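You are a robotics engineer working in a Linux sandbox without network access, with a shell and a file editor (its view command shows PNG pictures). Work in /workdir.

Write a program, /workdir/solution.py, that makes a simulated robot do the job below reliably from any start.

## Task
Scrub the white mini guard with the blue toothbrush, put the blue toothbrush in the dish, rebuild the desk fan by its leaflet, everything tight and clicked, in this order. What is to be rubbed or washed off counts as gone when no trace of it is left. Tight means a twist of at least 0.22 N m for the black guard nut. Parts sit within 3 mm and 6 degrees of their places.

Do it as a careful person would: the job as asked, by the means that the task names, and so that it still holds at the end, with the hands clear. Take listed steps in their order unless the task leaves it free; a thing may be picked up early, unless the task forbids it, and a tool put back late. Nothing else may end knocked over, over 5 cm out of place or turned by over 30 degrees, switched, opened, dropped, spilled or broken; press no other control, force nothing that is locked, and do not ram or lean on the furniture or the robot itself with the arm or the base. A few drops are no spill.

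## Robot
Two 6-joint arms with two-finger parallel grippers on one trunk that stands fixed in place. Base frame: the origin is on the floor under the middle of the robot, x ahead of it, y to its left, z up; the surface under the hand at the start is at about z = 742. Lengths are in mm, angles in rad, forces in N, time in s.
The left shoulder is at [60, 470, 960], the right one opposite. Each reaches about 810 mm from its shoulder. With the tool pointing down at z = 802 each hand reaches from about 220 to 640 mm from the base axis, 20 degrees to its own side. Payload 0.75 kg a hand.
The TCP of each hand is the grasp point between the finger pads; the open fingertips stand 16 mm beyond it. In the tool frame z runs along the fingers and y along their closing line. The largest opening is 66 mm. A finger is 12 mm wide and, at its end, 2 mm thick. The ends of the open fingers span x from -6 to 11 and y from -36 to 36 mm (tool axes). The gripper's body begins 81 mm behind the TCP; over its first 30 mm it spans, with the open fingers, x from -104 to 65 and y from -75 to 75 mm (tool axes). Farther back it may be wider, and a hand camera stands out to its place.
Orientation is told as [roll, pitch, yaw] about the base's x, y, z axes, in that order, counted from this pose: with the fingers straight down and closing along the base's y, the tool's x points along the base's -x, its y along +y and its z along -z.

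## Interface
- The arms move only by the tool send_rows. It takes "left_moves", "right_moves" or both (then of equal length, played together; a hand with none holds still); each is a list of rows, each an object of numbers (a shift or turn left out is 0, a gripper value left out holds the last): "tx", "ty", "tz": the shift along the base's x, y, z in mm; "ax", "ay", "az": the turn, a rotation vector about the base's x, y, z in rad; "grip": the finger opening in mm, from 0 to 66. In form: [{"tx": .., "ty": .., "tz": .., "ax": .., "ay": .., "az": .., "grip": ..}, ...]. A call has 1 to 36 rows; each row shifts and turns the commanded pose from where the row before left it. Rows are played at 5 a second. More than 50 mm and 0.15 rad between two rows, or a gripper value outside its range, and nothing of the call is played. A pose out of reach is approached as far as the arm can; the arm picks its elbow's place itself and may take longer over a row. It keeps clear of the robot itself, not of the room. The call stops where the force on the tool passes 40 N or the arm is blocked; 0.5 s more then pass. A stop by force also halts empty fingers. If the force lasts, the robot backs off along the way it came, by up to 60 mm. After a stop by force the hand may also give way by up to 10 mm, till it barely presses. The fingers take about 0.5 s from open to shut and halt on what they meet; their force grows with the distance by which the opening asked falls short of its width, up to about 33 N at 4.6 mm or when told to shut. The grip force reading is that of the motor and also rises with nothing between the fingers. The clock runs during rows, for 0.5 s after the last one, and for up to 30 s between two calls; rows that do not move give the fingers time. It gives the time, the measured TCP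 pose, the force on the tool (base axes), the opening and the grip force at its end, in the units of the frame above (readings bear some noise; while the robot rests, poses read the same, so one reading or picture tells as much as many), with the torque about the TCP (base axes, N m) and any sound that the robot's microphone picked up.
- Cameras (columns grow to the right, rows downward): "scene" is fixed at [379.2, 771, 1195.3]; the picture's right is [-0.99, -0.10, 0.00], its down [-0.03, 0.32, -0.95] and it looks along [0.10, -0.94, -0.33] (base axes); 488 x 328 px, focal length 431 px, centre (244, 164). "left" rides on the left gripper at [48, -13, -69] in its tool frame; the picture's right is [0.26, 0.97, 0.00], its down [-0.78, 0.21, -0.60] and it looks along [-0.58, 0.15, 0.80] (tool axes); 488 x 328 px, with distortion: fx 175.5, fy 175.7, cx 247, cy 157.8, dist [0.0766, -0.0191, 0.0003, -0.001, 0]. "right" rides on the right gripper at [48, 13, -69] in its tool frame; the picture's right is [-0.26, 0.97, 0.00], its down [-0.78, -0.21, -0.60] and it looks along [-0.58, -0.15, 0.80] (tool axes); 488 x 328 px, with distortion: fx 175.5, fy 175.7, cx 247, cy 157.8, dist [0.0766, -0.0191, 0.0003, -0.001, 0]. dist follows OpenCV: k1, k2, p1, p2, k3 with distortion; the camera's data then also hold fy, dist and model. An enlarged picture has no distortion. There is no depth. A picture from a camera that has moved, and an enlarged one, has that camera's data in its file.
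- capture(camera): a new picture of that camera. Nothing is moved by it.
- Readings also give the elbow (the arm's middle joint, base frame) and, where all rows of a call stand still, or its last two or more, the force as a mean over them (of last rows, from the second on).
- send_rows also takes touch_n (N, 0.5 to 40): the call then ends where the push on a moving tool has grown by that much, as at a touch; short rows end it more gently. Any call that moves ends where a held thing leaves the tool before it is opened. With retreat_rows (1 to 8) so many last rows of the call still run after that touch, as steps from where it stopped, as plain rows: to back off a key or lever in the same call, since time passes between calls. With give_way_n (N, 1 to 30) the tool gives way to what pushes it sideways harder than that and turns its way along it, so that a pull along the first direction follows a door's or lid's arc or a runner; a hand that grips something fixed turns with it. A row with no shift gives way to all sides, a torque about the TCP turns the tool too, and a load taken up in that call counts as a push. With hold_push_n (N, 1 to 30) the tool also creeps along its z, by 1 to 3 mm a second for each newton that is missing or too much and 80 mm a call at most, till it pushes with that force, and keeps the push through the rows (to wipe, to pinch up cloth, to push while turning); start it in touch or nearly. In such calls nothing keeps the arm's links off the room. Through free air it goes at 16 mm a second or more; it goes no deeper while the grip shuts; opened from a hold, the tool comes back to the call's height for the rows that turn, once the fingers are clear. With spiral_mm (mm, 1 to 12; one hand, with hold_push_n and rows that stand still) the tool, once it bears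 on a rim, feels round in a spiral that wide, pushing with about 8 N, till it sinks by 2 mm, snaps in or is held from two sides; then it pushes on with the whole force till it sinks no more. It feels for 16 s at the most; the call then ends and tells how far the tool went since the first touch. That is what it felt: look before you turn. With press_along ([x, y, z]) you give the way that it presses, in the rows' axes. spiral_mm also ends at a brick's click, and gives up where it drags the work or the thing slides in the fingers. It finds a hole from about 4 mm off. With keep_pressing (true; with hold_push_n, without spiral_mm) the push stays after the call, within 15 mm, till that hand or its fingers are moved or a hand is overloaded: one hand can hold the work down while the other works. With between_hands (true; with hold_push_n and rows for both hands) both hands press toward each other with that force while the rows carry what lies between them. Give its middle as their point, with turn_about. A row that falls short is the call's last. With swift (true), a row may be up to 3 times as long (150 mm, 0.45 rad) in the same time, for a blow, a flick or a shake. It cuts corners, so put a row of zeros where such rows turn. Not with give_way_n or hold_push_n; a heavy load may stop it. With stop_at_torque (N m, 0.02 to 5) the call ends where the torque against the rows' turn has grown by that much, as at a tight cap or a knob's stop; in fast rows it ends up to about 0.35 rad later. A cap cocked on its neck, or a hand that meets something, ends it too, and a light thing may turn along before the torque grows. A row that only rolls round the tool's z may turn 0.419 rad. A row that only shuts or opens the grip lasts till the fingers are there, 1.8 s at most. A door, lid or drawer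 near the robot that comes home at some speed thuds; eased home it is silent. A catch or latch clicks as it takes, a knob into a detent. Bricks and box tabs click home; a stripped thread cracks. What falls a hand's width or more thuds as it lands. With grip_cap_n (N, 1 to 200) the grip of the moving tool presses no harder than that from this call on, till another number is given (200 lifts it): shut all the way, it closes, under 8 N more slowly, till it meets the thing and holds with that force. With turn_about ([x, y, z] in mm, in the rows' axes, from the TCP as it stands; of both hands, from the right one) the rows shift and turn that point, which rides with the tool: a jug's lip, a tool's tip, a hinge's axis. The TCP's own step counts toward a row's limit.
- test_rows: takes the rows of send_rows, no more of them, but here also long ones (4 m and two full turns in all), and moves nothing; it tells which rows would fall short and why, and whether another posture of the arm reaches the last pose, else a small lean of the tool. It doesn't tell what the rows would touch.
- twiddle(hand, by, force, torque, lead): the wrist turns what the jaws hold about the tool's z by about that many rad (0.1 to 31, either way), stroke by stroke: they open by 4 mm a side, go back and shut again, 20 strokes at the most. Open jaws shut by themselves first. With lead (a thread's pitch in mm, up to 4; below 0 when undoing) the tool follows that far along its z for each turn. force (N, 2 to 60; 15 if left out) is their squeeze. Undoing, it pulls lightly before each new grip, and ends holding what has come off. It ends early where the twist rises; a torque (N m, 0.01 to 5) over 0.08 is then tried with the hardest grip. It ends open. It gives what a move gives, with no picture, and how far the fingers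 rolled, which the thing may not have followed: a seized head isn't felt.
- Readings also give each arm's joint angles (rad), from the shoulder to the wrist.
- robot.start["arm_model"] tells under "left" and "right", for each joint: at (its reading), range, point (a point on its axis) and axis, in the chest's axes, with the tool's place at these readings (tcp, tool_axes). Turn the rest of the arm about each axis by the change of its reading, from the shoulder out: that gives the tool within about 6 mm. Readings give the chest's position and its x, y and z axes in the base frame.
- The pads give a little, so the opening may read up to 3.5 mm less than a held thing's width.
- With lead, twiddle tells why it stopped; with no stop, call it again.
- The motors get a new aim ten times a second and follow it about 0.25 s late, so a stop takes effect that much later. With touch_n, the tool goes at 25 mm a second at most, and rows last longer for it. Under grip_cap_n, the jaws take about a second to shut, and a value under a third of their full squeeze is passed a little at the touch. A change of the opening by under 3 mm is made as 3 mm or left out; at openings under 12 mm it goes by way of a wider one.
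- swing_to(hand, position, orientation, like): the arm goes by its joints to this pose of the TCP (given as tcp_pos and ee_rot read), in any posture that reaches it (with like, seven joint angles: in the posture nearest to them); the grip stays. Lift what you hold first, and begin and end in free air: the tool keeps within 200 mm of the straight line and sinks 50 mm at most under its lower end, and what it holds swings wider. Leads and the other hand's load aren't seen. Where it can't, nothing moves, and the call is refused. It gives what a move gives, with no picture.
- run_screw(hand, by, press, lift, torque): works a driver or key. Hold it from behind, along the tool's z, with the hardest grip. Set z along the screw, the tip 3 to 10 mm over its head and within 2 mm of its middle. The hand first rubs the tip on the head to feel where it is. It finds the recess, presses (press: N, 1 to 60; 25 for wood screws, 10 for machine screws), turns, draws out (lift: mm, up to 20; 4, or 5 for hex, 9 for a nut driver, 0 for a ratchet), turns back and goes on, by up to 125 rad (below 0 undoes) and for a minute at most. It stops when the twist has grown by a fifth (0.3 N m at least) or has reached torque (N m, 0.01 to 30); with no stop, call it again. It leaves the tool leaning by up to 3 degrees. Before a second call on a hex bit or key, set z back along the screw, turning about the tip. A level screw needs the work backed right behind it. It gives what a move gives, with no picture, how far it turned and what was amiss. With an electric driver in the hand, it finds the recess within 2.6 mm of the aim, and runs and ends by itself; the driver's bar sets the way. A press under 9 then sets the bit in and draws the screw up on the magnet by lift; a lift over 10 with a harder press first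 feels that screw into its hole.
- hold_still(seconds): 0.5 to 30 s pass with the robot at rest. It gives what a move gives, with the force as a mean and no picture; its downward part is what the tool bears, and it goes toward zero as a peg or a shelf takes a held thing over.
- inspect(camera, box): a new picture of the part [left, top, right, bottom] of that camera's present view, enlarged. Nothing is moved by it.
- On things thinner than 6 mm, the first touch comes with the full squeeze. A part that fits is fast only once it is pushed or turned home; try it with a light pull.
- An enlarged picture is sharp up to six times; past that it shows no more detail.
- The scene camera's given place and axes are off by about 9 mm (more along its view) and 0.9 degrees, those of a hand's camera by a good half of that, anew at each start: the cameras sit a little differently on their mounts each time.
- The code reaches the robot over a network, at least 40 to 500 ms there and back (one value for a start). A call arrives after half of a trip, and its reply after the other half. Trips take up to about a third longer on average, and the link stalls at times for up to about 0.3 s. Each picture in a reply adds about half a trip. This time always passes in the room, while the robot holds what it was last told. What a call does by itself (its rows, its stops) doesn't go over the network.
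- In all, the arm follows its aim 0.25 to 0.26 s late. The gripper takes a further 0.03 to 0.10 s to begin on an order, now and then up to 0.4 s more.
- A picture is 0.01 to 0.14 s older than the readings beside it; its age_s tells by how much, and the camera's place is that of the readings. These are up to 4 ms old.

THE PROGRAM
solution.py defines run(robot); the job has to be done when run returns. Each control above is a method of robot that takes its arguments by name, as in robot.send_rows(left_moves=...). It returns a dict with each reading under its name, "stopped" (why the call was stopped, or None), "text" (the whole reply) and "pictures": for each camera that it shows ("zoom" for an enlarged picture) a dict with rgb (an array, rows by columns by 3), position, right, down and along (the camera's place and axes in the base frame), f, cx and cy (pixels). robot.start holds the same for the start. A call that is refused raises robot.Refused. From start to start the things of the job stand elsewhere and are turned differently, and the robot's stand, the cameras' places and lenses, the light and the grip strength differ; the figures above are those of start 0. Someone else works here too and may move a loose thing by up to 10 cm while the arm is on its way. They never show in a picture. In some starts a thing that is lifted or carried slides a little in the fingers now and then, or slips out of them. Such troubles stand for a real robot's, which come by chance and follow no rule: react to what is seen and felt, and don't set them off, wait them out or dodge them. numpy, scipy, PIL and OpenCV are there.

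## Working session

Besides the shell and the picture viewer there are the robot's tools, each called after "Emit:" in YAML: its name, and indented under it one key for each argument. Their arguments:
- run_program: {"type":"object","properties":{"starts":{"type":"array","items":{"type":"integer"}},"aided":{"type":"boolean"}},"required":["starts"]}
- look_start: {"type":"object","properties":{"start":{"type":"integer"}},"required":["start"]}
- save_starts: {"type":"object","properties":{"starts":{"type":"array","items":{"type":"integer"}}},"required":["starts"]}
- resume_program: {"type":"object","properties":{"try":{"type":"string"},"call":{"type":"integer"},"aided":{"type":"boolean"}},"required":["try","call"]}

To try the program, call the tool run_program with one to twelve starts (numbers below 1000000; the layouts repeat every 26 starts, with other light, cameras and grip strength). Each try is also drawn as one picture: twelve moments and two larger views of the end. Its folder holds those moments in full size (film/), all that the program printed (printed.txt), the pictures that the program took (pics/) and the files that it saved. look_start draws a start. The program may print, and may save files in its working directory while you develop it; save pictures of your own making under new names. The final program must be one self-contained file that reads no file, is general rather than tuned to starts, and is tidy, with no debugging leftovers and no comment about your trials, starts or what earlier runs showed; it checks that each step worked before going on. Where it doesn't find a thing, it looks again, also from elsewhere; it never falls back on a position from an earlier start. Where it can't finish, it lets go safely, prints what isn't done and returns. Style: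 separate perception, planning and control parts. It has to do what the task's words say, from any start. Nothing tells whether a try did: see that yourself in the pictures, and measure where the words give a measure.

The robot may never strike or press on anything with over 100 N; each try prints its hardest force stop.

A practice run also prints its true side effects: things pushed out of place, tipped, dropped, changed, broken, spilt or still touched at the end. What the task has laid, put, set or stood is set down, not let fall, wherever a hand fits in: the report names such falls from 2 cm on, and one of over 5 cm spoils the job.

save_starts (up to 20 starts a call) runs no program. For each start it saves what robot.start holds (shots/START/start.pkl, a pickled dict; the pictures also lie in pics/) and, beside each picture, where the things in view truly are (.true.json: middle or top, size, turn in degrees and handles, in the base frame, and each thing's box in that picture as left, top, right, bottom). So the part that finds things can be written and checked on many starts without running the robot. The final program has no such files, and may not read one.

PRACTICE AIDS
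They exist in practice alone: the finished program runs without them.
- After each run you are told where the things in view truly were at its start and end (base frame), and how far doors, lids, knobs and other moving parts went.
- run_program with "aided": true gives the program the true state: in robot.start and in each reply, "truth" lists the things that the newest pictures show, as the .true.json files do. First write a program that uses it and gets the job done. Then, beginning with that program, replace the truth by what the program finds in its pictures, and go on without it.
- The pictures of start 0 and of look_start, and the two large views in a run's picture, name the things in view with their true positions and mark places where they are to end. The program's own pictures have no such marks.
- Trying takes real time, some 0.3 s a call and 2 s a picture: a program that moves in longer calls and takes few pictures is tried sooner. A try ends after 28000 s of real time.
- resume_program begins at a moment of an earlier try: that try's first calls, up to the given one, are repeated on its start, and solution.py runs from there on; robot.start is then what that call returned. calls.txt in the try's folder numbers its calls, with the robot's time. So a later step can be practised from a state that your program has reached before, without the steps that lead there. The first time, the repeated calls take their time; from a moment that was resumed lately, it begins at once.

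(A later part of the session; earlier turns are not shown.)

```bash
cd /workdir && cat src/32_find.py src/35_parts.py src/38_bench.py
```

```text
# ======================================================================
# Perception: finding parts on the bench
# ======================================================================

def marks(tone, contrast, z, inside, outside):
    """Pairs of places at a height z, the tone being higher by the contrast at the first of each."""
    inside, outside = np.broadcast_arrays(np.array(inside, float)[..., :2], np.array(outside, float)[..., :2])
    return [(tuple(tone / contrast), z, a, b) for a, b in zip(inside, outside)]


def halo(tone, contrast, z, inside, outside, count=12):
    return marks(tone, contrast, z, inside * spokes(count), outside * spokes(count))


def stripe(tone, contrast, z, xs, inside, outside):
    return marks(tone, contrast, z, [(x, s * inside) for x in xs for s in (1, -1)],
                 [(x, s * outside) for x in xs for s in (1, -1)])


class Mosaic:
    """An area seen from straight above: for each height, the median of several views."""

    CELL = 2.5

    def __init__(self, views, low, high, floor):
        self.views, self.floor = views, floor
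        self.grid = np.stack(np.meshgrid(*(np.arange(a, b, self.CELL) for a, b in zip(low, high)), [0.0],
                                         indexing="ij"), -1)[:, :, 0]
        self.levels = {}
        self.gains = np.zeros((len(views), 1, 1, 3), np.float32)
        sparse_stack = self.stack(self.grid[::4, ::4] + floor * UP)
        for _ in range(3):
            excess = sparse_stack - self.gains - self.median(sparse_stack - self.gains)
            self.gains[:, 0, 0] += np.nan_to_num(self.median(excess.reshape(len(views), -1, 3).swapaxes(0, 1)))

    @staticmethod
    def median(stack):
        ordered, count = np.sort(stack, 0), np.isfinite(stack).sum(0, keepdims=True)
        return (np.take_along_axis(ordered, count // 2, 0) + np.take_along_axis(ordered, (count - 1) // 2, 0))[0] / 2

    def stack(self, points):
        return np.array([np.where((view.shows(points) & (unit(view.eye - points)[..., 2] > 0.5))[..., None],
                                  view.sample(view.log_colour, points), np.nan) for view in self.views])

    def level(self, z):
        if z not in self.levels:
            self.levels[z] = self.median(self.stack(self.grid + (self.floor + z) * UP) - self.gains)
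        return self.levels[z]

    def matches(self, pattern, yaws, count, allowed):
        """The best of the allowed places for a pattern of marks, as (score, pose)."""
        rim = int(max(norm(p) for mark in pattern for p in mark[2:]) / self.CELL) + 2
        tones = {(tone, z): np.pad(self.level(z) @ np.float32(tone), rim, constant_values=np.nan)
                 for tone, z in {mark[:2] for mark in pattern}}
        rows, columns = self.grid.shape[:2]
        scores = np.zeros((len(yaws), rows, columns), np.float32)
        for score, yaw in zip(scores, yaws):
            for tone, z, *places in pattern:
                (i, j), (k, m) = np.rint(np.array(places) @ rot_z(yaw)[:2, :2].T / self.CELL).astype(int) + rim
                contrast = tones[tone, z][i:i + rows, j:j + columns] - tones[tone, z][k:k + rows, m:m + columns]
                score += np.clip(cv2.patchNaNs(contrast, 0), -0.5, 1) / len(pattern)
        scores = ndimage.gaussian_filter(scores, 0.6, mode=("wrap", "nearest", "nearest"))
        best, found = np.where(allowed(self.grid), scores.max(0), -1), []
        for _ in range(count):
            i, j = np.unravel_index(best.argmax(), best.shape)
            found.append((float(best[i, j]), upright(self.grid[i, j] + self.floor * UP, yaws[scores[:, i, j].argmax()])))
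            best[norm(self.grid - self.grid[i, j]) < 18] = -1
        return found


# ======================================================================
# Perception: the parts, each with its origin under its middle
# ======================================================================

Grasp = collections.namedtuple("Grasp", "tool cost")


@dataclasses.dataclass(eq=False)
class Part:
    name: str
    radius: float
    height: float
    period: float           # the turn after which it looks the same; 0 if it is round
    pattern: list           # marks by which it is found
    edges: np.ndarray       # edges by which it is measured
    solids: list
    grasps: tuple = ()
    width: float = 0.0      # the fingers' opening when they hold it
    opening: float = 0.0    # their opening when they come and go


def round_grasps(z, depth, leans, yaws=(0.0,)):
    return tuple(Grasp(pinch([0, 0, z], lean, yaw, depth), 3 * lean ** 2) for lean in leans for yaw in yaws)


MOTOR_TOP, TAB_TOP, PIN_REACH = 94.5, 38.0, 113.0
SMALL_LEANS = (-0.15, 0, 0.15, 0.3, 0.45, 0.6, 0.75)

MOTOR = Part(
    "motor", 80, 144, 2 * math.pi,
    halo(LIGHT, 0.6, 95, 36, 48, 16) + stripe(LIGHT, 0.5, 38, (62, 70, 78), 3, 22),
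    np.vstack([ring(LIGHT, 41.4, MOTOR_TOP, 60, side=FAR), ring(LIGHT, 41.4, MOTOR_TOP, 32, side=NEAR),
               rod(DARK, (0, 0, MOTOR_TOP + 21), (0, 0, MOTOR_TOP + 30), 3, 4)]
              + [rod(DARK, (27 * s, 0, MOTOR_TOP + 1), (27 * s, 0, MOTOR_TOP + 6), 2.5, 2) for s in BOTH]
              + [ring(LIGHT, 2.6, 11.5, 6, 46 * s, 46 * t) for s in BOTH for t in BOTH]),
    [solid(0, 12, half=(58, 58)), solid(0, 66, half=(22, 57)), solid(0, MOTOR_TOP, r=42),
     solid(28, 56, 52, r=12.5), solid(20, 47, 70, r=12.5), solid(9, 37, 86, r=12.5),
     solid(90, 114, r=12), solid(114, 144, r=3), solid(90, 103, half=(27, 0), r=2.5)])

WHITE_GUARD = Part(
    "white mini guard", 122, 38, math.pi,
    halo(LIGHT, 0.5, 3, 31, 44, 10) + halo(LIGHT, 0.4, 3, 19, 5, 6) + stripe(LIGHT, 0.4, 38, (-119, -108, 108, 119), 5, 17),
    np.vstack([ring(LIGHT, 37.1, 2, 48), ring(LIGHT, 100, 36, 48, wire=2.1), ring(LIGHT, 74, 6, 24, wire=1.3)]
              + [flanks(LIGHT, (x, x + 15), 9, TAB_TOP) for x in (103, -118)]
              + [rod(DARK, (PIN_REACH * s, 0, TAB_TOP), (PIN_REACH * s, 0, 46), 3, 4) for s in BOTH]
              + [ring(DARK, 3.4, 2, 8, 27 * s) for s in BOTH]),
    [solid(0, 3, r=37), solid(3, 7, r=75), solid(6, 20, r=93, hole=78), solid(16, 38, r=102, hole=94)]
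    + [solid(33, TAB_TOP, 111 * s, half=(11, 9)) for s in BOTH] + [solid(TAB_TOP, 54, PIN_REACH * s, r=3) for s in BOTH],
    tuple(Grasp(pose(rot_z(math.pi * k / 8)) @ pose(rot_y(0.43), [100, 0, 36]) @ pinch([0, 0, 0], lean, s * math.pi / 2, 20),
                8 * lean ** 2) for k in (1, 3, 5, 7) for s in BOTH for lean in (0, 0.25, 0.5)),
    width=2.1, opening=26)

TEAL_GUARD = Part(
    "teal front guard", 122, 46, math.pi,
    halo(TEAL, 0.4, 3, 100, 109, 16) + stripe(TEAL, 0.5, 3, (-118, -109, 109, 118), 4, 17),
    np.vstack([ring(-TEAL, 14.3, 46, 30), ring(TEAL, 100.3, 2, 48, wire=2.5), ring(TEAL, 74, 25, 16, wire=1.4)]
              + [ring(tone, r, z, 16, PIN_REACH * s, side=side) for s in BOTH
                 for tone, r, z, side in ((TEAL, 9, 4, FAR), (TEAL, 9, 0, NEAR), (-TEAL, 4.1, 4, NEAR))]),
    [solid(0, 12, r=103), solid(10, 22, r=94), solid(20, 28, r=78), solid(26, 33, r=48), solid(32, 46, r=19)]
    + [solid(0, 4, PIN_REACH * s, r=9) for s in BOTH],
    round_grasps(41, 3.5, (0, 0.3, 0.45, 0.6, 0.7, 0.8, 0.9), np.arange(12) * math.pi / 12), width=36, opening=58)

IMPELLER = Part(
    "yellow impeller", 24, 40, 0,
    halo(YELLOW, 0.4, 20, 66, 84, 24) + halo(YELLOW, 0.5, 38, 10, 100, 12),
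    np.vstack([ring(LIGHT, 18, 40, 24, side=NEAR), ring(DARK, 15.8, 40), ring(LIGHT, 10.1, 40, 24), ring(DARK, 3.3, 40, 12)]),
    [solid(0, 40, r=18), solid(1, 22, r=76)],
    round_grasps(33, 6, (0, 0.2, 0.4, 0.55, 0.7, 0.8, 0.9)), width=34.3, opening=56)

NUT = Part(
    "black guard nut", 24, 14, 0,
    halo(DARK, 0.4, 11, 16, 28) + halo(GREY, 0.22, 11, 17, 27),
    drum(BLACK, 20.8, 0, 14, 48), [solid(0, 14, r=21)],
    round_grasps(9, 2.5, SMALL_LEANS), width=40.6, opening=53)

CAP = Part(
    "orange rim cap", 12, 16, 0,
    halo(ORANGE, 0.7, 11, 4, 18) + halo(RED, 0.22, 11, 5, 18),
    drum(ORANGE, 7.9, 0, 15), [solid(0, 16, r=8)],
    round_grasps(10.5, 3, SMALL_LEANS), width=14.8, opening=26)

HANDLE_GRASP = Grasp(pinch([-50, 0, 20.5], 0.78), 0.0)
HEAD_GRASP = Grasp(pinch([83, 0, 9.7], 0.2, math.pi), 0.0)
BRISTLE_TIP = np.array([94.0, 0.0, 3.0])

BRUSH_SECTIONS = [(-92, 23.5, 1.9, 1.6), (-82, 23.6, 4.4, 3.1), (-70, 23.8, 6.0, 4.4), (-55, 23.9, 7.1, 4.8),
                  (-31, 23.8, 5.9, 4.4), (-9, 24.0, 6.9, 3.8), (10, 23.7, 5.0, 3.6), (21, 21.7, 3.5, 3.2),
                  (32, 17.3, 3.4, 2.9), (40, 14.5, 3.5, 2.9), (56, 13.8, 3.9, 2.5), (68, 13.5, 6.4, 2.5), (87, 13.3, 6.5, 2.7)]

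BRUSH = Part(
    "blue toothbrush", 98, 28, 2 * math.pi,
    stripe(BLUE, 0.9, 20, (-80, -60, -40, -20, 0), 3, 14) + stripe(BLUE, 0.9, 11, (45, 68, 84), 1.5, 14)
    + marks(BLUE, 0.8, 20, [(-82, 0), (84, 0), (-42, 5), (-42, -5)], [(-106, 0), (108, 0), (42, 6), (42, -6)]),
    np.vstack([spine(BLUE, BRUSH_SECTIONS, 5), ring(BLUE, 5.5, 14, 16, 88.5)[[-3, -2, -1, 0, 1, 2]],
               ring(BLUE, 1.0, 23.2, 8, -93.3)[3:5]]),
    [solid(20, 28, x, half=(6, 0), r=6) for x in (-83, -59, -35, -11, 13)]
    + [solid(12, 23, 35, half=(6, 0), r=4), solid(11, 17, 55, half=(6, 0), r=4), solid(3, 17, 80, half=(9, 0), r=6)],
    (HANDLE_GRASP,), width=11.5, opening=26)

DISH = Part(
    "dish", 116, 13, math.pi,
    stripe(LIGHT, 0.4, 3, (-90, -45, 0, 45, 90), 17, 35)
    + marks(LIGHT, 0.4, 3, [(99 * s, 10 * t) for s in BOTH for t in BOTH], [(119 * s, 10 * t) for s in BOTH for t in BOTH]),
    np.vstack([rod(LIGHT, (-100, 28 * s, 12), (100, 28 * s, 12), 1.3, 12) for s in BOTH]
              + [rod(LIGHT, (111 * s, -20, 12), (111 * s, 20, 12), 1.3, 5) for s in BOTH]),
    [solid(0, 3, half=(110, 27)), solid(0, 13, half=(100, 17), r=13, hole=7)])

BRUSH_REST = [solid(0, 6, -26, half=(47, 13)), solid(0, 19, -66, half=(4, 13)), solid(0, 19, 10, half=(4, 13))]

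# The leaflets and the other jobs' gear stand round the mat; both are given from the motor.
MAT = np.array([[-170.0, -185.0], [350.0, 420.0]])
SURROUNDINGS = [block((foot + step, 600), ys, 1.75 * next_step)
                for foot, ys in ((348, (-112, 316)), (196, (447, 900)))
                for step, next_step in itertools.pairwise((0, 15, 35, 60, 85, 115, 160))]
SURROUNDINGS += [block((-170, 55), (432, 900), 30), solid(0, 9, 120, 467, r=35), solid(0, 68, 120, 467, r=27),
                 solid(0, 150, 120, 467, r=12), block((-60, 600), (570, 900), 105),
                 block((-10, 600), (-900, -210), 10), block((-10, 600), (-900, -360), 80)]
ROBOT_STAND = block((-300, 182), (-700, 700), 835)


# ======================================================================
# Perception: what lies where
# ======================================================================

@dataclasses.dataclass(eq=False)
class Thing:
    part: Part
    pose: np.ndarray = None
    came_from: np.ndarray = None
    lost: bool = False
    mounted: bool = False

    @property
    def middle(self):
        return apply(self.pose, 0.6 * self.part.height * UP)


class Bench:
    """The things of the job, as they were last seen."""

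    AREA = np.array([[200.0, -500.0], [870.0, 480.0]])

    def __init__(self):
        self.things = [Thing(part) for part in (MOTOR, WHITE_GUARD, TEAL_GUARD, IMPELLER, BRUSH, DISH, NUT, CAP, CAP)]
        self.motor, self.white, self.teal, self.impeller, self.brush, self.dish, self.nut, *self.caps = self.things
        self.plane = np.array([0.0, 0.0, TABLE_Z])
        self.fixtures = np.array([ROBOT_STAND])

    def floor(self, p):
        return self.plane @ [p[0] - 500, p[1], 1]

    def standing(self, p, yaw=0.0):
        return upright([p[0], p[1], self.floor(p)], yaw)

    def solids(self, *without):
        return np.vstack([self.fixtures] + [placed(t.part.solids, t.pose) for t in self.things
                                            if t.pose is not None and t not in without])

    def on_mat(self, points):
        if self.motor.pose is None:
            return True
        offset = points[..., :2] - self.motor.pose[:2, 3]
        return ((offset > MAT[0]) & (offset < MAT[1])).all(-1)

    def find(self, thing, mosaic, views, allowed):
        """Looks for a thing in a mosaic and measures it in the views; tells whether it was there."""
        part = thing.part
        twins = [t.middle for t in self.things if t.part is part and t is not thing and t.pose is not None]
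        yaws = np.arange(0, part.period, 6 / part.radius) if part.period else [0.0]
        best, found = 0.25, None
        for score, guess in mosaic.matches(part.pattern, yaws, 4, allowed):
            if score > max(0.52, best) and all(norm(guess[:3, 3] - twin) > 17 for twin in twins):
                fit = fit_edges(part.edges, guess, views, leeway(4, 2, 0.005, 0.04 if part.period else 0.001), 10)
                if score ** 2 * fit.share > best:
                    best, found = score ** 2 * fit.share, fit.pose
        if found is not None:
            thing.pose = found
        return found is not None

    def take_stock(self, wide, narrow):
        """Finds the things that are still missing in the views of a survey."""
        mosaic = Mosaic(wide, *self.AREA, self.plane[2])
        for thing in self.things:
            if thing.pose is None:
                self.find(thing, mosaic, narrow, self.on_mat)
        return [t for t in self.things if t.pose is None]

    def furnish(self):
        """Sets the table's plane and the fixed obstacles, once every thing has been found."""
        feet = np.array([t.pose[:3, 3] for t in (self.motor, self.white, self.teal, self.impeller, self.nut)])
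        rows = np.vstack([np.column_stack([feet[:, :2] - [500, 0], np.ones(len(feet))]), 120 * np.eye(3)[:2]])
        self.plane = np.linalg.lstsq(rows, np.r_[feet[:, 2], 0, 0], rcond=None)[0]
        self.fixtures = np.vstack([ROBOT_STAND, placed(SURROUNDINGS, upright(self.motor.pose[:3, 3])),
                                   placed(BRUSH_REST, self.brush.pose)])


SECTORS = 8


def dustiness(view, guard):
    """For each sector of the white guard's floor, how much its picture varies along the spokes."""
    levels = []
    for k in range(SECTORS):
        angles = (k + np.linspace(0.14, 0.86, 70)) * 2 * math.pi / SECTORS
        points = apply(guard, np.arange(45, 68, 0.5)[:, None, None] * np.array([heading(a) for a in angles]) + 4 * UP)
        grey, seen = view.sample(view.log_colour, points).mean(-1), view.shows(points)
        grey = ndimage.uniform_filter(grey, 2)
        levels.append(np.abs(grey[4:] - grey[:-4])[seen[4:]].mean() if seen.mean() > 0.4 else math.nan)
    return np.array(levels)
```

```bash
cd /workdir && cat src/50_plan.py src/60_arm.py
```

```text
# ======================================================================
# Planning: postures and routes
# ======================================================================

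class Trouble(Exception):
    """A step did not go as planned; it may be tried again."""


REACH = 600.0
ROUTE_MARGIN = 22.0


@functools.lru_cache(maxsize=None)
def hand_points(opening):
    """Points on the gripper's surface, in the tool frame."""
    points = [(x, s * (opening / 2 + y), z) for s in BOTH
              for z, back, front, thick in ((16, -3, 8, 2), (8, -6, 10, 6), (0, -9, 13, 10), (-20, -17, 19, 16), (-44, -27, 27, 24))
              for x, y in ((back, 0), (front, 0), (back / 2, thick), (front / 2, thick))]
    points += [(s * x, y, z) for s in BOTH for x, z in ((18, -75), (30, -95)) for y in (-75, -45, -15, 15, 45, 75)]
    points += [(x, s * 24, z) for s in BOTH for x, z in ((50, -68), (65, -79), (65, -95), (-55, -92), (-82, -92), (-106, -92), (-114, -135))]
    return np.vstack([points] + [38 * spokes(6) + z * UP for z in (-130, -175, -225)])


def strain(kin, T):
    """How awkward a tool pose is for an arm; infinite if the arm can't take it."""
    stretch = math.hypot(*kin.wrist(T))
    if stretch > REACH:
        return math.inf
    q = kin.joints(T)
    if (q < kin.LOW).any() or (q > kin.HIGH).any():
        return math.inf
    return (max(0.0, stretch - 550) / 28) ** 2 + 0.15 * (q[3] ** 2 + q[5] ** 2) + 20 * max(0.0, 0.5 - q[4]) ** 2


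def crowding(points, solids, wanted=12.0):
    """A cost that grows as the points come nearer to the solids than is wanted."""
    return float(((np.maximum(0, wanted - gaps(points, solids)) / wanted) ** 3).sum()) * 12


def posture_cost(kin, T, opening, solids, floor):
    """The cost of bringing the hand to T along its fingers and of lifting it from there."""
    if math.hypot(*(kin.wrist(T) + 25 * UP)) > REACH or (cost := strain(kin, T)) == math.inf:
        return math.inf
    points = apply(T, hand_points(opening))
    fingers = hand_points(opening)[:, 2] > -50
    if points[fingers, 2].min() < floor + 1 or points[~fingers, 2].min() < floor + 12:
        return math.inf
    tight = crowding(np.vstack([points, points - 30 * T[:3, 2]]), solids)
    return math.inf if tight > 12 and gaps(points, solids).min() < -0.5 else cost + tight


def within_reach(kin, T, slack=0.5):
    """T, drawn in level toward the shoulder if the arm is too short for it."""
    wrist = kin.wrist(T)
    share = math.sqrt(max(0.0, (REACH + slack) ** 2 - wrist[2] ** 2)) / norm(wrist[:2])
    return shifted(T, wrist * [1, 1, 0] * min(0.0, share - 1))


def vertical(kin, T, z):
    """Poses from T up to the height z."""
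    return [within_reach(kin, P) for P in [T] + between(T, raised(T, max(0.0, z - T[2, 3])), 10, 1)]


def sweep(kin, A, B):
    """Poses from A to B that keep a held thing level, turning the way that suits the wrist."""
    def split(T):
        M = T[:3, :3] @ TOOL_DOWN
        yaw = math.atan2(M[1, 0] - M[0, 1], M[0, 0] + M[1, 1])
        return np.r_[T[:3, 3], rotvec(rot_z(-yaw) @ M), yaw]

    def poses(turn):
        count = 2 + int(max(norm(b[:3] - a[:3]) / 14, norm(b[3:6] - a[3:6]) / 0.05, abs(turn) / 0.1))
        return [within_reach(kin, pose(rot_z(v[6]) @ rot(v[3:6]) @ TOOL_DOWN, v[:3]))
                for v in np.linspace(a, np.r_[b[:6], a[6] + turn], count)]

    a, b = split(A), split(B)
    short = wrap(b[6] - a[6])
    for turn in (short, short - math.copysign(2 * math.pi, short)):
        path = poses(turn)
        if np.abs(np.diff([kin.joints(T) for T in path], axis=0)).max() < 1.2:
            return path
    return None


def way_out(kin, T, points, solids):
    """The pose beside T, or T itself, from which the hand can rise most freely."""
    def cost(shift):
        start = within_reach(kin, shifted(T, shift))
        path = between(T, start, 10, 1) + vertical(kin, start, TABLE_Z + 210)[1:]
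        return sum(crowding(apply(P, points), solids, 9.0) for P in path) + 0.02 * norm(shift)

    nearest = np.min([gaps(apply(P, points), solids) for P in vertical(kin, T, TABLE_Z + 210)], axis=0)
    if (nearest > np.minimum(gaps(apply(T, points), solids) - 1, 6)).all():
        return T
    shifts = [np.zeros(3)] + [d * way + 3 * UP for d in (15, 35, 60, 90) for way in spokes(12)]
    return within_reach(kin, shifted(T, min(shifts, key=cost)))


def route(kin, start, goal, points, solids, floor):
    """Legs of poses that take these points of the tool from start to goal, no higher than need be."""
    ends = [way_out(kin, T, points, solids) for T in (start, goal)]
    solids = np.vstack([solids, block((0, 1500), (-1500, 1500), floor)])
    best, legs = -math.inf, None
    for z in np.arange(min(start[2, 3], goal[2, 3], 1090), 1100, 15):
        up, down = (vertical(kin, T, z) for T in ends)
        across = sweep(kin, up[-1], down[-1])
        if across is None:
            continue
        room = gaps(np.vstack([apply(T, points) for T in across]), solids).min()
        if room > best + 1:
            best, legs = room, [[start, up[0]], up, across, down[::-1], [down[0], goal]]
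        if room >= ROUTE_MARGIN:
            break
    if best < 3:
        raise Trouble("there is no free way for the hand")
    return [leg for leg in legs if norm(difference(leg[0], leg[-1]) * [1, 1, 1, 100, 100, 100]) > 0.5]


def vantage(kin, target, distance, points, solids, turn=0.0, lean=0.0, aim=0.13):
    """A free tool pose from which the hand's camera sees the target, about as turned and leaning as asked."""
    def view_from(yaw, slant, far):
        R = tool_rotation(bearing(target - kin.shoulder) + yaw, slant)
        return pose(R, target - R @ (kin.mount[:3, 3] + far * unit([-aim, -0.04 * kin.sign, 1])))

    def cost(choice):
        T = view_from(*choice)
        away = 12 * (choice[0] - turn) ** 2 + 25 * (choice[1] - lean) ** 2 + (choice[2] - distance) / 12
        return away + strain(kin, T) + 4 * crowding(apply(T, points), solids, 35.0)

    choice = min(itertools.product((turn, turn * 0.6, turn * 0.3), np.arange(-0.1, 1.0, 0.1),
                                   distance + np.array([0, 30, 70, 120])), key=cost)
    return within_reach(kin, view_from(*choice))


# ======================================================================
# Planning: which hand takes what, how, and by way of where
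# ======================================================================

Leg = collections.namedtuple("Leg", "cost side grasp start end")


def alike(part, T, count):
    """The poses in which a part lies just as it does at T; so many if it is round."""
    return [T @ pose(rot_z(turn)) for turn in np.arange(0, 2 * math.pi - 0.01, part.period or 2 * math.pi / count)]


def least(holds):
    return min((cost for cost, _ in holds.values()), default=math.inf)


class Planner:
    FERRY_COST = 7.0

    def __init__(self, bench, kins):
        self.bench, self.kins = bench, kins

    def holds(self, part, T, solids, yaws=60):
        """For each hand and grasp that can hold a part lying at T: the least cost, and the pose that has it."""
        found, poses, floor = {}, alike(part, T, yaws), self.bench.floor(T[:3, 3])
        solids = solids[gaps(apply(T, [50 * UP]), solids) < 160 + part.radius]
        for side, kin in self.kins.items():
            for index, grasp in enumerate(part.grasps):
                costs = [posture_cost(kin, P @ grasp.tool, part.opening, solids, floor) for P in poses]
                if min(costs) < math.inf:
                    found[side, index] = (min(costs) + grasp.cost / 2, poses[int(np.argmin(costs))])
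        return found

    @staticmethod
    def best_leg(part, taking, leaving):
        legs = [Leg(taking[key][0] + leaving[key][0], key[0], part.grasps[key[1]], taking[key][1], leaving[key][1])
                for key in taking if key in leaving]
        return min(legs, key=lambda leg: leg.cost, default=Leg(math.inf, None, None, None, None))

    def spots(self, part, solids):
        """Free places on the mat for a part, well apart, each with its cost."""
        corner, points, found = self.bench.motor.pose[:2, 3] + MAT + [[35, 20], [-110, -20]], outline(part.solids), []
        for yaw in np.arange(0, part.period or 0.1, math.pi / 6):
            poses = [self.bench.standing(p, yaw) for p in itertools.product(*(np.arange(a, b, 16) for a, b in corner.T))]
            room = np.array([gaps(apply(T, points), solids).min() for T in poses])
            chosen = []
            for i in np.argsort(-room):
                if room[i] > 9 and all(norm(poses[i][:2, 3] - T[:2, 3]) > 35 for T, _ in chosen):
                    chosen.append((poses[i], 25 / room[i]))
            found += chosen
        return found

    def by_way_of_mat(self, thing, seat, solids, later):
        """The best leg to a place on the mat, costed with the leg that goes on from there among `later` solids."""
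        part = thing.part
        taking, seating = self.holds(part, thing.pose, solids), self.holds(part, seat, later)
        best = self.best_leg(part, {}, {})
        for spot, cost in self.spots(part, later):
            onward = self.holds(part, spot, later, 16)
            cost += self.FERRY_COST + min(self.best_leg(part, onward, seating).cost,
                                          math.inf if later is solids else least(onward) + 2 * self.FERRY_COST)
            if cost < best.cost:
                leg = self.best_leg(part, taking, onward if later is solids else self.holds(part, spot, solids, 16))
                best = min(best, leg._replace(cost=leg.cost + cost), key=lambda leg: leg.cost)
        return best

    def next_leg(self, thing, seat):
        """The next carry that brings a thing toward its seat, and whether it ends there."""
        part, solids = thing.part, self.bench.solids(thing)
        direct = self.best_leg(part, self.holds(part, thing.pose, solids), self.holds(part, seat, solids))
        if direct.cost > self.FERRY_COST + 3:
            ferry = self.by_way_of_mat(thing, seat, solids, solids)
            if ferry.cost < direct.cost:
                return ferry, False
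        if direct.cost == math.inf:
            raise Trouble(f"no hand can bring the {part.name} to its place")
        return direct, True

    def clearing_leg(self, thing, seat, cover):
        """A carry that takes a thing out from where `cover` will overhang it; None if it can stay."""
        solids = self.bench.solids(thing)
        later = np.vstack([solids, cover])
        now, then = (least(self.holds(thing.part, thing.pose, s)) for s in (solids, later))
        above = apply(thing.pose, np.outer(np.arange(0, 200, 10), UP))
        if then < now + 3 and gaps(above, cover).min() > thing.part.radius + 20:
            return None
        leg = self.by_way_of_mat(thing, seat, solids, later)
        return leg if leg.cost < math.inf else None

    def fingertip_press(self, thing):
        """The hand and tool pose with which shut fingers best touch the top of a part."""
        top, solids = apply(thing.pose, thing.part.height * UP), self.bench.solids(thing)
        options = [(side, lean, pose(tool_rotation(yaw, lean), top) @ pose(p=[-min(7.0, 2.5 + 25 * lean), 0, -16]))
                   for side in SIDES for lean in np.arange(0, 0.8, 0.1) for yaw in np.arange(-3, 3, 0.25)]
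        side, _, T = min(options, key=lambda o: 10 * o[1] ** 2 + posture_cost(self.kins[o[0]], o[2], 0, solids, TABLE_Z))
        return side, T

    def stroke(self, sector, slant):
        """The brush's poses, so slanted, at the two ends of a stroke down the spokes of a sector of the white guard."""
        ends = apply(self.bench.white.pose, np.outer([62, 41], spokes(SECTORS)[sector]) + 3.5 * UP)
        return [pose(slant, end - slant @ BRISTLE_TIP) for end in ends]

    def brush_slant(self, side, held, sector, least_tilt):
        """The brush's rotation at which only its bristles touch a sector, and as nearly lengthwise as can be."""
        kin, guard = self.kins[side], self.bench.white
        solids = np.vstack([self.bench.solids(self.bench.brush, guard), placed(WHITE_GUARD.solids[2:], guard.pose)])
        handle, hand = outline(BRUSH.solids[:-1]), apply(held, hand_points(BRUSH.width))
        homeward, across = bearing(kin.shoulder - guard.middle), np.cross(UP, guard.pose[:3, :3] @ spokes(SECTORS)[sector])

        def cost(R):
            return sum(strain(kin, T @ held) + 2 * crowding(apply(T, handle), solids, 16.0)
                       + 2 * crowding(apply(T, hand), solids, 7.0) + 4 * (R[:, 0] @ across) ** 2
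                       + 10 * (tilt_of(T) - 0.55) ** 2 for T in self.stroke(sector, R))

        slant = min((rot_z(homeward + turn) @ rot_y(tilt) for turn in np.arange(-1.8, 1.9, 0.2)
                     for tilt in np.arange(least_tilt, 0.85, 0.06)), key=cost)
        if cost(slant) == math.inf:
            raise Trouble("the brush can't reach the white guard")
        return slant


# ======================================================================
# Control: the arms
# ======================================================================

class Link:
    """The robot, its newest readings and the sounds that it has heard."""

    MAX_ROWS = 36

    def __init__(self, robot):
        self.robot = robot
        self.readings = robot.start
        self.sounds = []

    def call(self, name, **arguments):
        try:
            reply = getattr(self.robot, name)(**arguments)
        except self.robot.Refused as refusal:
            raise Trouble(f"the robot refused {name}: {refusal}") from refusal
        if "left_tcp_pos" in reply:
            self.readings = reply
        if reply.get("heard"):
            self.sounds.append(str(reply["heard"]))
        return reply

    def play(self, aims, rest=0, **options):
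        """Sends each arm through its commanded poses; returns why that was stopped, or None."""
        rows = {arm: arm.rows(poses) for arm, poses in aims.items()}
        count = max(map(len, rows.values())) + rest
        for queue in rows.values():
            queue += [(queue[-1][0], {})] * (count - len(queue))
        for first in range(0, count, self.MAX_ROWS):
            batch = {arm: queue[first:first + self.MAX_ROWS] for arm, queue in rows.items()}
            moves = {f"{arm.side}_moves": [row for _, row in queue] for arm, queue in batch.items()}
            stopped = self.call("send_rows", **moves, **options)["stopped"]
            for arm, queue in batch.items():
                arm.command = arm.read_pose if stopped else queue[-1][0]
            if stopped:
                return stopped
        return None


def eased(count):
    """Shares of a way, one for each row, that start and end gently."""
    u = (np.arange(count) + 1) / count
    return 0.4 * u + 0.6 * u * u * (3 - 2 * u)


class Arm:
    """Moves one hand in true poses, making up for its joints' sag and friction."""

    STIFFNESS = np.array([43.0, 265.0, 227.0, 78.0, 37.0, 10.4])
    STEADY_BOX = [70, 0, 418, 234]

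    def __init__(self, link, side):
        self.link, self.side = link, side
        self.kin = Kinematics(side)
        self.lens = Lens(link.robot.start["pictures"][side])
        self.parking = pose(tool_rotation(0), [300, -450 * self.kin.sign, 1010])
        self.command = None
        self.lead = np.zeros(6)
        self.load = None
        self.grasp = None

    def reading(self, name):
        return self.link.readings[f"{self.side}_{name}"]

    @property
    def read_pose(self):
        return pose(Rotation.from_euler("xyz", self.reading("ee_rot")).as_matrix() @ TOOL_DOWN, self.reading("tcp_pos"))

    @property
    def joints(self):
        return self.kin.joints(self.read_pose) + self.kin.joint_error

    @property
    def pose(self):
        return self.kin.forward(self.joints)

    @property
    def opening(self):
        return self.reading("gripper_width")

    @property
    def points(self):
        """Points on the hand and on what it holds, in the tool frame."""
        points = hand_points(round(self.opening))
        return points if self.load is None else np.vstack([points, apply(inverse(self.grasp), outline(self.load.part.solids))])

    def sag_and_band(self, q):
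        """Middle and half width of the range by which a joint's aim leads it without moving it."""
        tool, points, axes = self.kin.chain(q)
        masses = (0.8 * (points[1] + 0.7 * (points[2] - points[1])) + 0.75 * (points[2] + 0.62 * (points[3] - points[2]))
                  + 0.85 * (points[3] + 75 * tool[:3, 2]) - 2.4 * points[1])
        torque = np.cross(masses, -9.81 * UP) @ axes[1] / 1000
        return np.array([0, -2.8 * torque, -6, 0, 0, 0]) / 1000, np.array([2, 2 * abs(torque) + 0.5, 8, 3, 4, 2]) / 1000

    def anchor(self):
        """Gives the arm an aim that is known to the program, where it stands."""
        q = self.kin.joints(self.read_pose)
        aim = self.kin.forward(q + self.sag_and_band(q)[0])
        self.link.call("swing_to", hand=self.side, position=aim[:3, 3].tolist(),
                       orientation=Rotation.from_matrix(aim[:3, :3] @ TOOL_DOWN).as_euler("xyz").tolist())
        self.command = aim

    def aims(self, joint_path):
        """Commanded poses that take the arm through these true joint angles."""
        out, before = [], self.joints
        for q in joint_path:
            sag, band = self.sag_and_band(q)
            self.lead = np.clip(self.lead + (q - before) / 0.001, -1, 1)
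            out.append(self.kin.forward(q - self.kin.joint_error + sag + 0.7 * band * self.lead))
            before = q
        return out

    def rows(self, aims):
        out, before = [], self.command
        for aim in aims:
            for T in between(before, aim, 48.0, 0.145):
                out.append((T, as_row(difference(T, before))))
                before = T
        return out

    def send(self, aims, rest=0):
        stopped = self.link.play({self: aims}, rest)
        if stopped:
            raise Trouble(f"the {self.side} hand was stopped: {stopped}")

    def follow(self, path, speed):
        """Goes along closely spaced poses, at `speed` mm a row."""
        joints = np.array([self.kin.joints(T) for T in path])
        if np.abs(np.diff(joints, axis=0)).max() > 1.2:
            raise Trouble(f"the {self.side} wrist would have to flip")
        steps = np.maximum(norm(np.diff([T[:3, 3] for T in path], axis=0)), 230 * np.abs(np.diff(joints, axis=0)).max(1))
        way = np.r_[0, np.cumsum(steps)]
        stations = way[-1] * eased(math.ceil(way[-1] / speed) + 1)
        self.send(self.aims(np.column_stack([np.interp(stations, way, q) for q in joints.T])))

    def line(self, T, speed=12.0, by_way_of=None):
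        path = [self.pose]
        for corner in [T] if by_way_of is None else [by_way_of, T]:
            path += between(path[-1], corner, 8, 0.05)
        self.follow(path[:1] + [within_reach(self.kin, P, 3) for P in path[1:]], speed)

    def settle(self, T, tolerance=0.6, tries=8):
        """Eases the hand onto a pose nearby, against its joints' friction."""
        scale = np.array([1, 1, 1, 60, 60, 60])
        for _ in range(tries):
            error = difference(T, self.pose)
            if norm(error[:3]) < tolerance and norm(error[3:]) < 0.02 * tolerance:
                return
            q = self.joints
            sag, band = self.sag_and_band(q)
            J = self.kin.jacobian(q) * scale[:, None]
            damping = np.diag([120, 60, 60, 10, 10, 10]) * (1.0 if norm(error[:3]) < 2.5 else 0.2)
            step = np.linalg.solve(J.T @ J + damping ** 2, J.T @ (error * scale))
            lead = self.kin.joints(self.command) + self.kin.joint_error - q - sag
            way = np.sign(step) * (np.abs(step) * norm(J.T) > 0.15)
            lead = np.where(way != 0, way * np.clip(way * lead + 0.08 * band, 0.55 * band, 2 * band) + step, 0.7 * lead)
            self.lead = np.clip(lead / band, -1, 1)
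            self.send([self.kin.forward(q + sag + lead - self.kin.joint_error)])

    def reach(self, T, speed=8.0, tolerance=0.6, tries=8):
        self.line(T, speed)
        self.settle(T, tolerance, tries)

    def relax(self):
        """Takes the push off whatever the hand bears on."""
        self.lead[:] = 0
        self.send(self.aims([self.joints]))

    def press(self, limit, done):
        """Presses straight down where the hand touches, harder and harder until `done` or the limit in N."""
        start = self.pose
        self.line(raised(start, -4), 3)
        q = self.joints
        pushed = self.kin.jacobian(q, apply(start, [0, 0, 14]))[2] / -1000 / self.STIFFNESS
        lowered = self.kin.joints(raised(self.pose, -1)) - q
        aim = self.kin.joints(self.command)
        for force in np.arange(3, 1.4 * limit, 3):
            if done() or norm(self.reading("ft_force")) > limit or norm(difference(self.pose, start)[:3]) > 5:
                break
            self.send([self.kin.forward(aim + force * (0.72 * pushed + 0.35 * lowered))])
        self.relax()

    def roll(self, angle, step, sink=0.0, **options):
        """Turns the hand about its fingers' axis; returns why that was stopped, or None."""
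        count = math.ceil(abs(angle) / step) or 1
        twist = np.outer([sink, angle], self.command[:3, 2]).ravel()
        stopped = self.link.call("send_rows", **{f"{self.side}_moves": [as_row(twist / count)] * count}, **options)["stopped"]
        self.command = self.read_pose if stopped else nudged(self.command, twist)
        return stopped

    def set_fingers(self, opening, force=200):
        rows = [{"grip": float(opening)}] + [{}] * (1 if opening else 2)
        if self.link.call("send_rows", **{f"{self.side}_moves": rows}, grip_cap_n=force)["stopped"]:
            self.command = self.read_pose

    def pause(self):
        self.link.call("hold_still", seconds=0.5)

    def picture(self):
        return View(self.link.call("capture", camera=self.side)["pictures"][self.side], self.kin, self.opening)

    def enlarged(self, box):
        return View(self.link.call("inspect", camera=self.side, box=box)["pictures"]["zoom"], self.kin, self.opening)

    def close_up(self, point, radius):
        """An enlarged picture of what lies within the radius of a point."""
        ahead = apply(inverse(self.pose @ self.kin.mount), point)
        across = unit(np.cross([0, 1, 0], ahead))
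        down = unit(np.cross(ahead, across))
        pixels = self.lens.project(ahead + radius * np.array([across, -across, down, -down]))
        low = np.clip(pixels.min(0), 0, self.lens.size - 60)
        high = np.clip(pixels.max(0), low + 55, self.lens.size)
        return self.enlarged([int(v) for v in (*low, *high)])


def as_row(twist):
    return dict(zip(("tx", "ty", "tz", "ax", "ay", "az"), twist.tolist()))
```

```bash
cd /workdir && cat src/70_hands.py
```

```text
# ======================================================================
# Control: looking at things and handling them
# ======================================================================

class Lost(Trouble):
    """A thing is not where it was last seen."""

    def __init__(self, thing):
        super().__init__(f"the {thing.part.name} is not where it was")
        thing.lost = True


# The left camera's place, the point that it looks at and the hand's yaw; the right arm mirrors them.
SURVEY = [((300, 200, 1090), (430, 0), 1.1), ((450, 330, 1060), (480, 100), 0.8), ((240, 300, 1050), (560, 150), 0.5),
          ((330, 230, 1150), (620, -40), 0.2), ((470, 220, 1080), (620, 200), 0.0), ((250, 220, 1040), (400, -60), -0.2),
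          ((330, 400, 1080), (500, 80), -0.5), ((260, 330, 1140), (560, -20), -0.8), ((500, 330, 1060), (560, 0), -1.1),
          ((380, 260, 1050), (400, 200), -1.4), ((300, 420, 1100), (560, 200), -1.6), ((520, 300, 1120), (420, -20), -1.9),
          ((400, 330, 1060), (330, 40), -2.3), ((460, 280, 1100), (520, 120), -2.7)]
HANDOVER = upright([390, -10, 900], 1.8)
GOOD_FIT = 0.4


def survey_pose(kin, eye, target, yaw):
    mirror = np.array([1, -kin.sign, 1])
    R = tool_rotation(-yaw * kin.sign)
    looks, wanted = R @ unit([-0.3, -0.1 * kin.sign, 0.96]), unit(mirror * (np.r_[target, 750] - eye))
    R = rot(unit(np.cross(looks, wanted)) * math.acos(looks @ wanted)) @ R
    return pose(R, mirror * eye - R @ kin.nominal_mount[:3, 3])


class Hands:
    """What both arms can do with the things on the bench."""

    def __init__(self, robot):
        self.link = Link(robot)
        self.arms = {side: Arm(self.link, side) for side in SIDES}
        self.bench = Bench()
        self.planner = Planner(self.bench, {side: arm.kin for side, arm in self.arms.items()})

    def obstacles(self, arm):
        """The solids that an arm has to keep clear of, the other hand among them."""
        other = next(a for a in self.arms.values() if a is not arm)
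        hand = [solid(z - 20, z + 20, x, y, r=20) for x, y, z in apply(other.pose, hand_points(round(other.opening))[::2])]
        return np.vstack([self.bench.solids(arm.load, other.load), hand])

    def travel(self, arm, goal):
        for leg in route(arm.kin, arm.pose, goal, arm.points, self.obstacles(arm), self.bench.floor(goal[:3, 3])):
            arm.follow(leg, 24 if arm.load else 34)

    def park(self, arm):
        if norm(difference(arm.pose, arm.parking)[:3]) > 40:
            self.travel(arm, arm.parking)

    def use(self, side):
        """An arm, once the other one is out of its way."""
        for arm in self.arms.values():
            if arm.side != side:
                self.park(arm)
        return self.arms[side]

    def holder(self, thing):
        return next((arm for arm in self.arms.values() if arm.load is thing), None)

    # ---- looking

    def survey(self, shift=0.0):
        """Wide and narrow views of the whole bench from every empty hand."""
        arms, wide, narrow = [arm for arm in self.arms.values() if arm.load is None], [], []
        for arm in arms:
            if arm.opening < 60:
                arm.set_fingers(66)
        for eye, target, yaw in SURVEY:
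            ways = {arm: arm.kin.joints(survey_pose(arm.kin, np.add(eye, [0, shift, 0]), target, yaw)) - arm.joints for arm in arms}
            shares = eased(3 + int(max(np.abs(way * [13, 13, 11, 7, 9, 8]).max() for way in ways.values())))
            self.link.play({arm: arm.aims(arm.joints + np.outer(shares, way)) for arm, way in ways.items()}, rest=2)
            wide += [arm.picture() for arm in arms]
            narrow += [arm.enlarged(Arm.STEADY_BOX) for arm in arms]
        return wide, narrow

    def get_bearings(self):
        """Calibrates the arms and finds the things."""
        for arm in self.arms.values():
            arm.anchor()
        wide, narrow, missing = [], [], self.bench.things
        for shift in (0, 40, 80):
            views = self.survey(shift)
            wide, narrow = wide + views[0], narrow + views[1]
            if calibrate(narrow, [arm.kin for arm in self.arms.values()]) < 1.5:
                for view in wide:
                    view.place()
                missing = self.bench.take_stock(wide, narrow)
            for arm in self.arms.values():
                self.park(arm)
            if not missing:
                self.bench.furnish()
                return
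        raise Trouble("not found: " + ", ".join(thing.part.name for thing in missing))

    def face(self, arm, target, distance, turn=0.0, lean=0.0, aim=0.13):
        self.travel(arm, vantage(arm.kin, target, distance, arm.points, self.obstacles(arm), turn, lean, aim))
        arm.pause()

    @staticmethod
    def glance(arm, thing):
        return arm.close_up(thing.middle, thing.part.radius + 16)

    @staticmethod
    def match(thing, views, freedom, reach=10.0):
        """Corrects a thing's pose by these views of it; returns how far it was off."""
        fit = fit_edges(thing.part.edges, thing.pose, views, freedom, reach)
        if fit.share < GOOD_FIT:
            raise Lost(thing)
        off, thing.pose = norm(difference(fit.pose, thing.pose)[:3]), fit.pose
        return off

    def measure(self, arm, thing, freedom):
        """Corrects a thing's pose by close views from two sides."""
        views = []
        for turn in (-0.8, 0.8):
            self.face(arm, thing.middle, 150 + 0.8 * thing.part.radius, turn, 0.35, 0.2)
            views.append(self.glance(arm, thing))
        self.match(thing, views, freedom)

    def search(self, thing):
        """Looks for a lost thing round where it was last seen, then all over the bench."""
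        centre = self.bench.standing(thing.middle)[:3, 3]
        arm = self.use(min(self.arms.values(), key=lambda a: norm(centre - a.kin.shoulder)).side)
        if arm.load is None:
            arm.set_fingers(66)
        wide, narrow = [], []
        for turn, lean in ((-1.4, 0.1), (-0.6, 0.2), (0.0, -0.1), (0.6, 0.2), (1.4, 0.1)):
            self.face(arm, centre, 360, turn, lean, 0.33)
            wide.append(arm.picture())
            narrow.append(arm.enlarged(Arm.STEADY_BOX))
        mosaic = Mosaic(wide, centre[:2] - 260, centre[:2] + 260, centre[2])
        if not self.bench.find(thing, mosaic, narrow, lambda points: norm((points - centre)[..., :2]) < 140):
            for arm in self.arms.values():
                self.park(arm)
            wide, narrow = self.survey()
            if not self.bench.find(thing, Mosaic(wide, *Bench.AREA, centre[2]), narrow, self.bench.on_mat):
                raise Trouble(f"the {thing.part.name} can't be found")
        thing.lost = False

    def check_grasp(self, arm):
        """Sees how the held thing sits in the fingers by now."""
        thing = arm.load
        thing.pose = arm.pose @ inverse(arm.grasp)
        self.match_held(arm, [self.glance(arm, thing)])

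    @staticmethod
    def match_held(arm, views, freedom=None):
        thing, best = arm.load, Fit(None, 0.0)
        pad = arm.pose @ PAD
        for pivot in (0, 0.12, -0.12, 0.24, -0.24, 0.38, -0.38, 0.55, -0.55):
            guess = pad @ pose(rot_y(pivot)) @ inverse(pad) @ thing.pose
            play = play_in_fingers(arm.pose, guess[:3, 3])
            fit = fit_edges(thing.part.edges, guess, views, play if freedom is None else np.vstack([play, freedom]), 12)
            if fit.share > 1.1 * best.share:
                best = fit
            if best.share > 0.65:
                break
        if best.share < GOOD_FIT:
            raise Trouble(f"the {thing.part.name} does not sit in the fingers as it should")
        thing.pose, arm.grasp = best.pose, inverse(best.pose) @ arm.pose

    # ---- handling

    def take(self, arm, thing, grasp, freedom):
        """Closes in on a thing from just before it, and grips it."""
        arm.reach(backed(thing.pose @ grasp.tool, 16), 12, 1.5, 3)
        self.match(thing, [self.glance(arm, thing)], freedom, 6)
        arm.reach(thing.pose @ grasp.tool, 6, 0.8, 5)
        arm.set_fingers(0)
        missed = apply(inverse(thing.pose @ grasp.tool), arm.pose[:3, 3])
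        if arm.opening < 0.5 or abs(arm.opening - thing.part.width) > 3.5:
            arm.set_fingers(thing.part.opening)
            arm.line(backed(arm.pose, 40))
            raise Lost(thing)
        arm.load, arm.grasp = thing, grasp.tool @ pose(p=missed * [1, 0, 1])

    @staticmethod
    def release(arm, back=40.0):
        thing = arm.load
        thing.pose = arm.pose @ inverse(arm.grasp)
        arm.relax()
        arm.set_fingers(thing.part.opening)
        arm.load = None
        if back:
            arm.line(backed(arm.pose, back))

    def pick(self, thing, leg):
        arm, thing.pose = self.use(leg.side), leg.start
        turn = 0.04 if thing.part.period else 0.001
        arm.set_fingers(thing.part.opening)
        self.travel(arm, backed(thing.pose @ leg.grasp.tool, 55))
        arm.pause()
        self.match(thing, [self.glance(arm, thing)], leeway(5, 0.5, 0.005, turn), 13)
        self.take(arm, thing, leg.grasp, leeway(2, 0.3, 0.003, turn / 4))
        thing.came_from = thing.pose
        arm.line(raised(arm.pose, 3), 3)
        return arm

    def set_down(self, arm, place):
        self.travel(arm, raised(place @ arm.grasp, 22))
        arm.settle(raised(place @ arm.grasp, 22), 2, 2)
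        self.check_grasp(arm)
        arm.reach(raised(place @ arm.grasp, 6), 8, 1.5, 3)
        arm.reach(raised(place @ arm.grasp, -0.5), 3, 1.2, 2)
        thing = arm.load
        self.release(arm)
        thing.pose = place

    def hand_over(self, giver, taker, grasp):
        """Passes the brush from hand to hand."""
        brush = giver.load
        taker.set_fingers(45)
        self.travel(giver, HANDOVER @ giver.grasp)
        giver.settle(HANDOVER @ giver.grasp, 2, 2)
        brush.pose, views = giver.pose @ inverse(giver.grasp), []
        for aside in (40, -40):
            self.travel(taker, HANDOVER @ grasp.tool @ pose(p=[0, aside, -110]))
            taker.pause()
            views.append(self.glance(taker, brush))
        self.match_held(giver, views, leeway(2, 2, 0.01, 0.01))
        if norm(difference(brush.pose, HANDOVER) * [1, 1, 1, 150, 150, 150]) > 8:
            giver.reach(HANDOVER @ giver.grasp, 10, 1.5, 3)
            brush.pose = giver.pose @ inverse(giver.grasp)
        taker.set_fingers(BRUSH.opening)
        taker.line(backed(brush.pose @ grasp.tool, 60), 20)
        self.take(taker, brush, grasp, leeway(1, 0.4, 0.004, 0.01))
        self.release(giver, 80)
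        self.park(giver)

    def fit_on(self, arm, seat, gates):
        """Threads the held part onto its seat, lining it up at each of the heights where something enters it."""
        top = gates[0] + 3
        self.travel(arm, raised(seat @ arm.grasp, top + 10))
        for offset in [np.zeros(3), np.zeros(3), *(1.6 * spokes(5))]:
            arm.settle(raised(seat @ arm.grasp, top + 10), 2, 2)
            self.check_grasp(arm)
            if self.descend(arm, shifted(seat, offset) @ arm.grasp, gates):
                self.check_grasp(arm)
                if arm.load.pose[2, 3] - seat[2, 3] < 4:
                    return
            arm.line(raised(seat @ arm.grasp, top + 10), 6)
        raise Trouble(f"the {arm.load.part.name} does not go onto its seat")

    @staticmethod
    def descend(arm, goal, gates):
        """Lowers the hand to the goal past each gate; tells whether nothing held it up."""
        for gate in gates:
            arm.reach(raised(goal, gate + 3), 6)
            arm.line(raised(goal, gate - 9), 3)
            if arm.pose[2, 3] - goal[2, 3] > gate - 4:
                return False
        arm.line(raised(goal, -2.5), 4)
        return True

    def recover(self):
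        """After trouble: notes what has left the fingers, and lifts the hands clear."""
        for arm in self.arms.values():
            if arm.load is not None:
                arm.pause()
                arm.load.pose, arm.load.lost = arm.pose @ inverse(arm.grasp), False
                if arm.opening < 0.4 * arm.load.part.width:
                    arm.load.lost, arm.load = True, None
            if arm.pose[2, 3] < 940:
                arm.line(raised(arm.pose, 15) if arm.load else backed(arm.pose, 40), 8)
```

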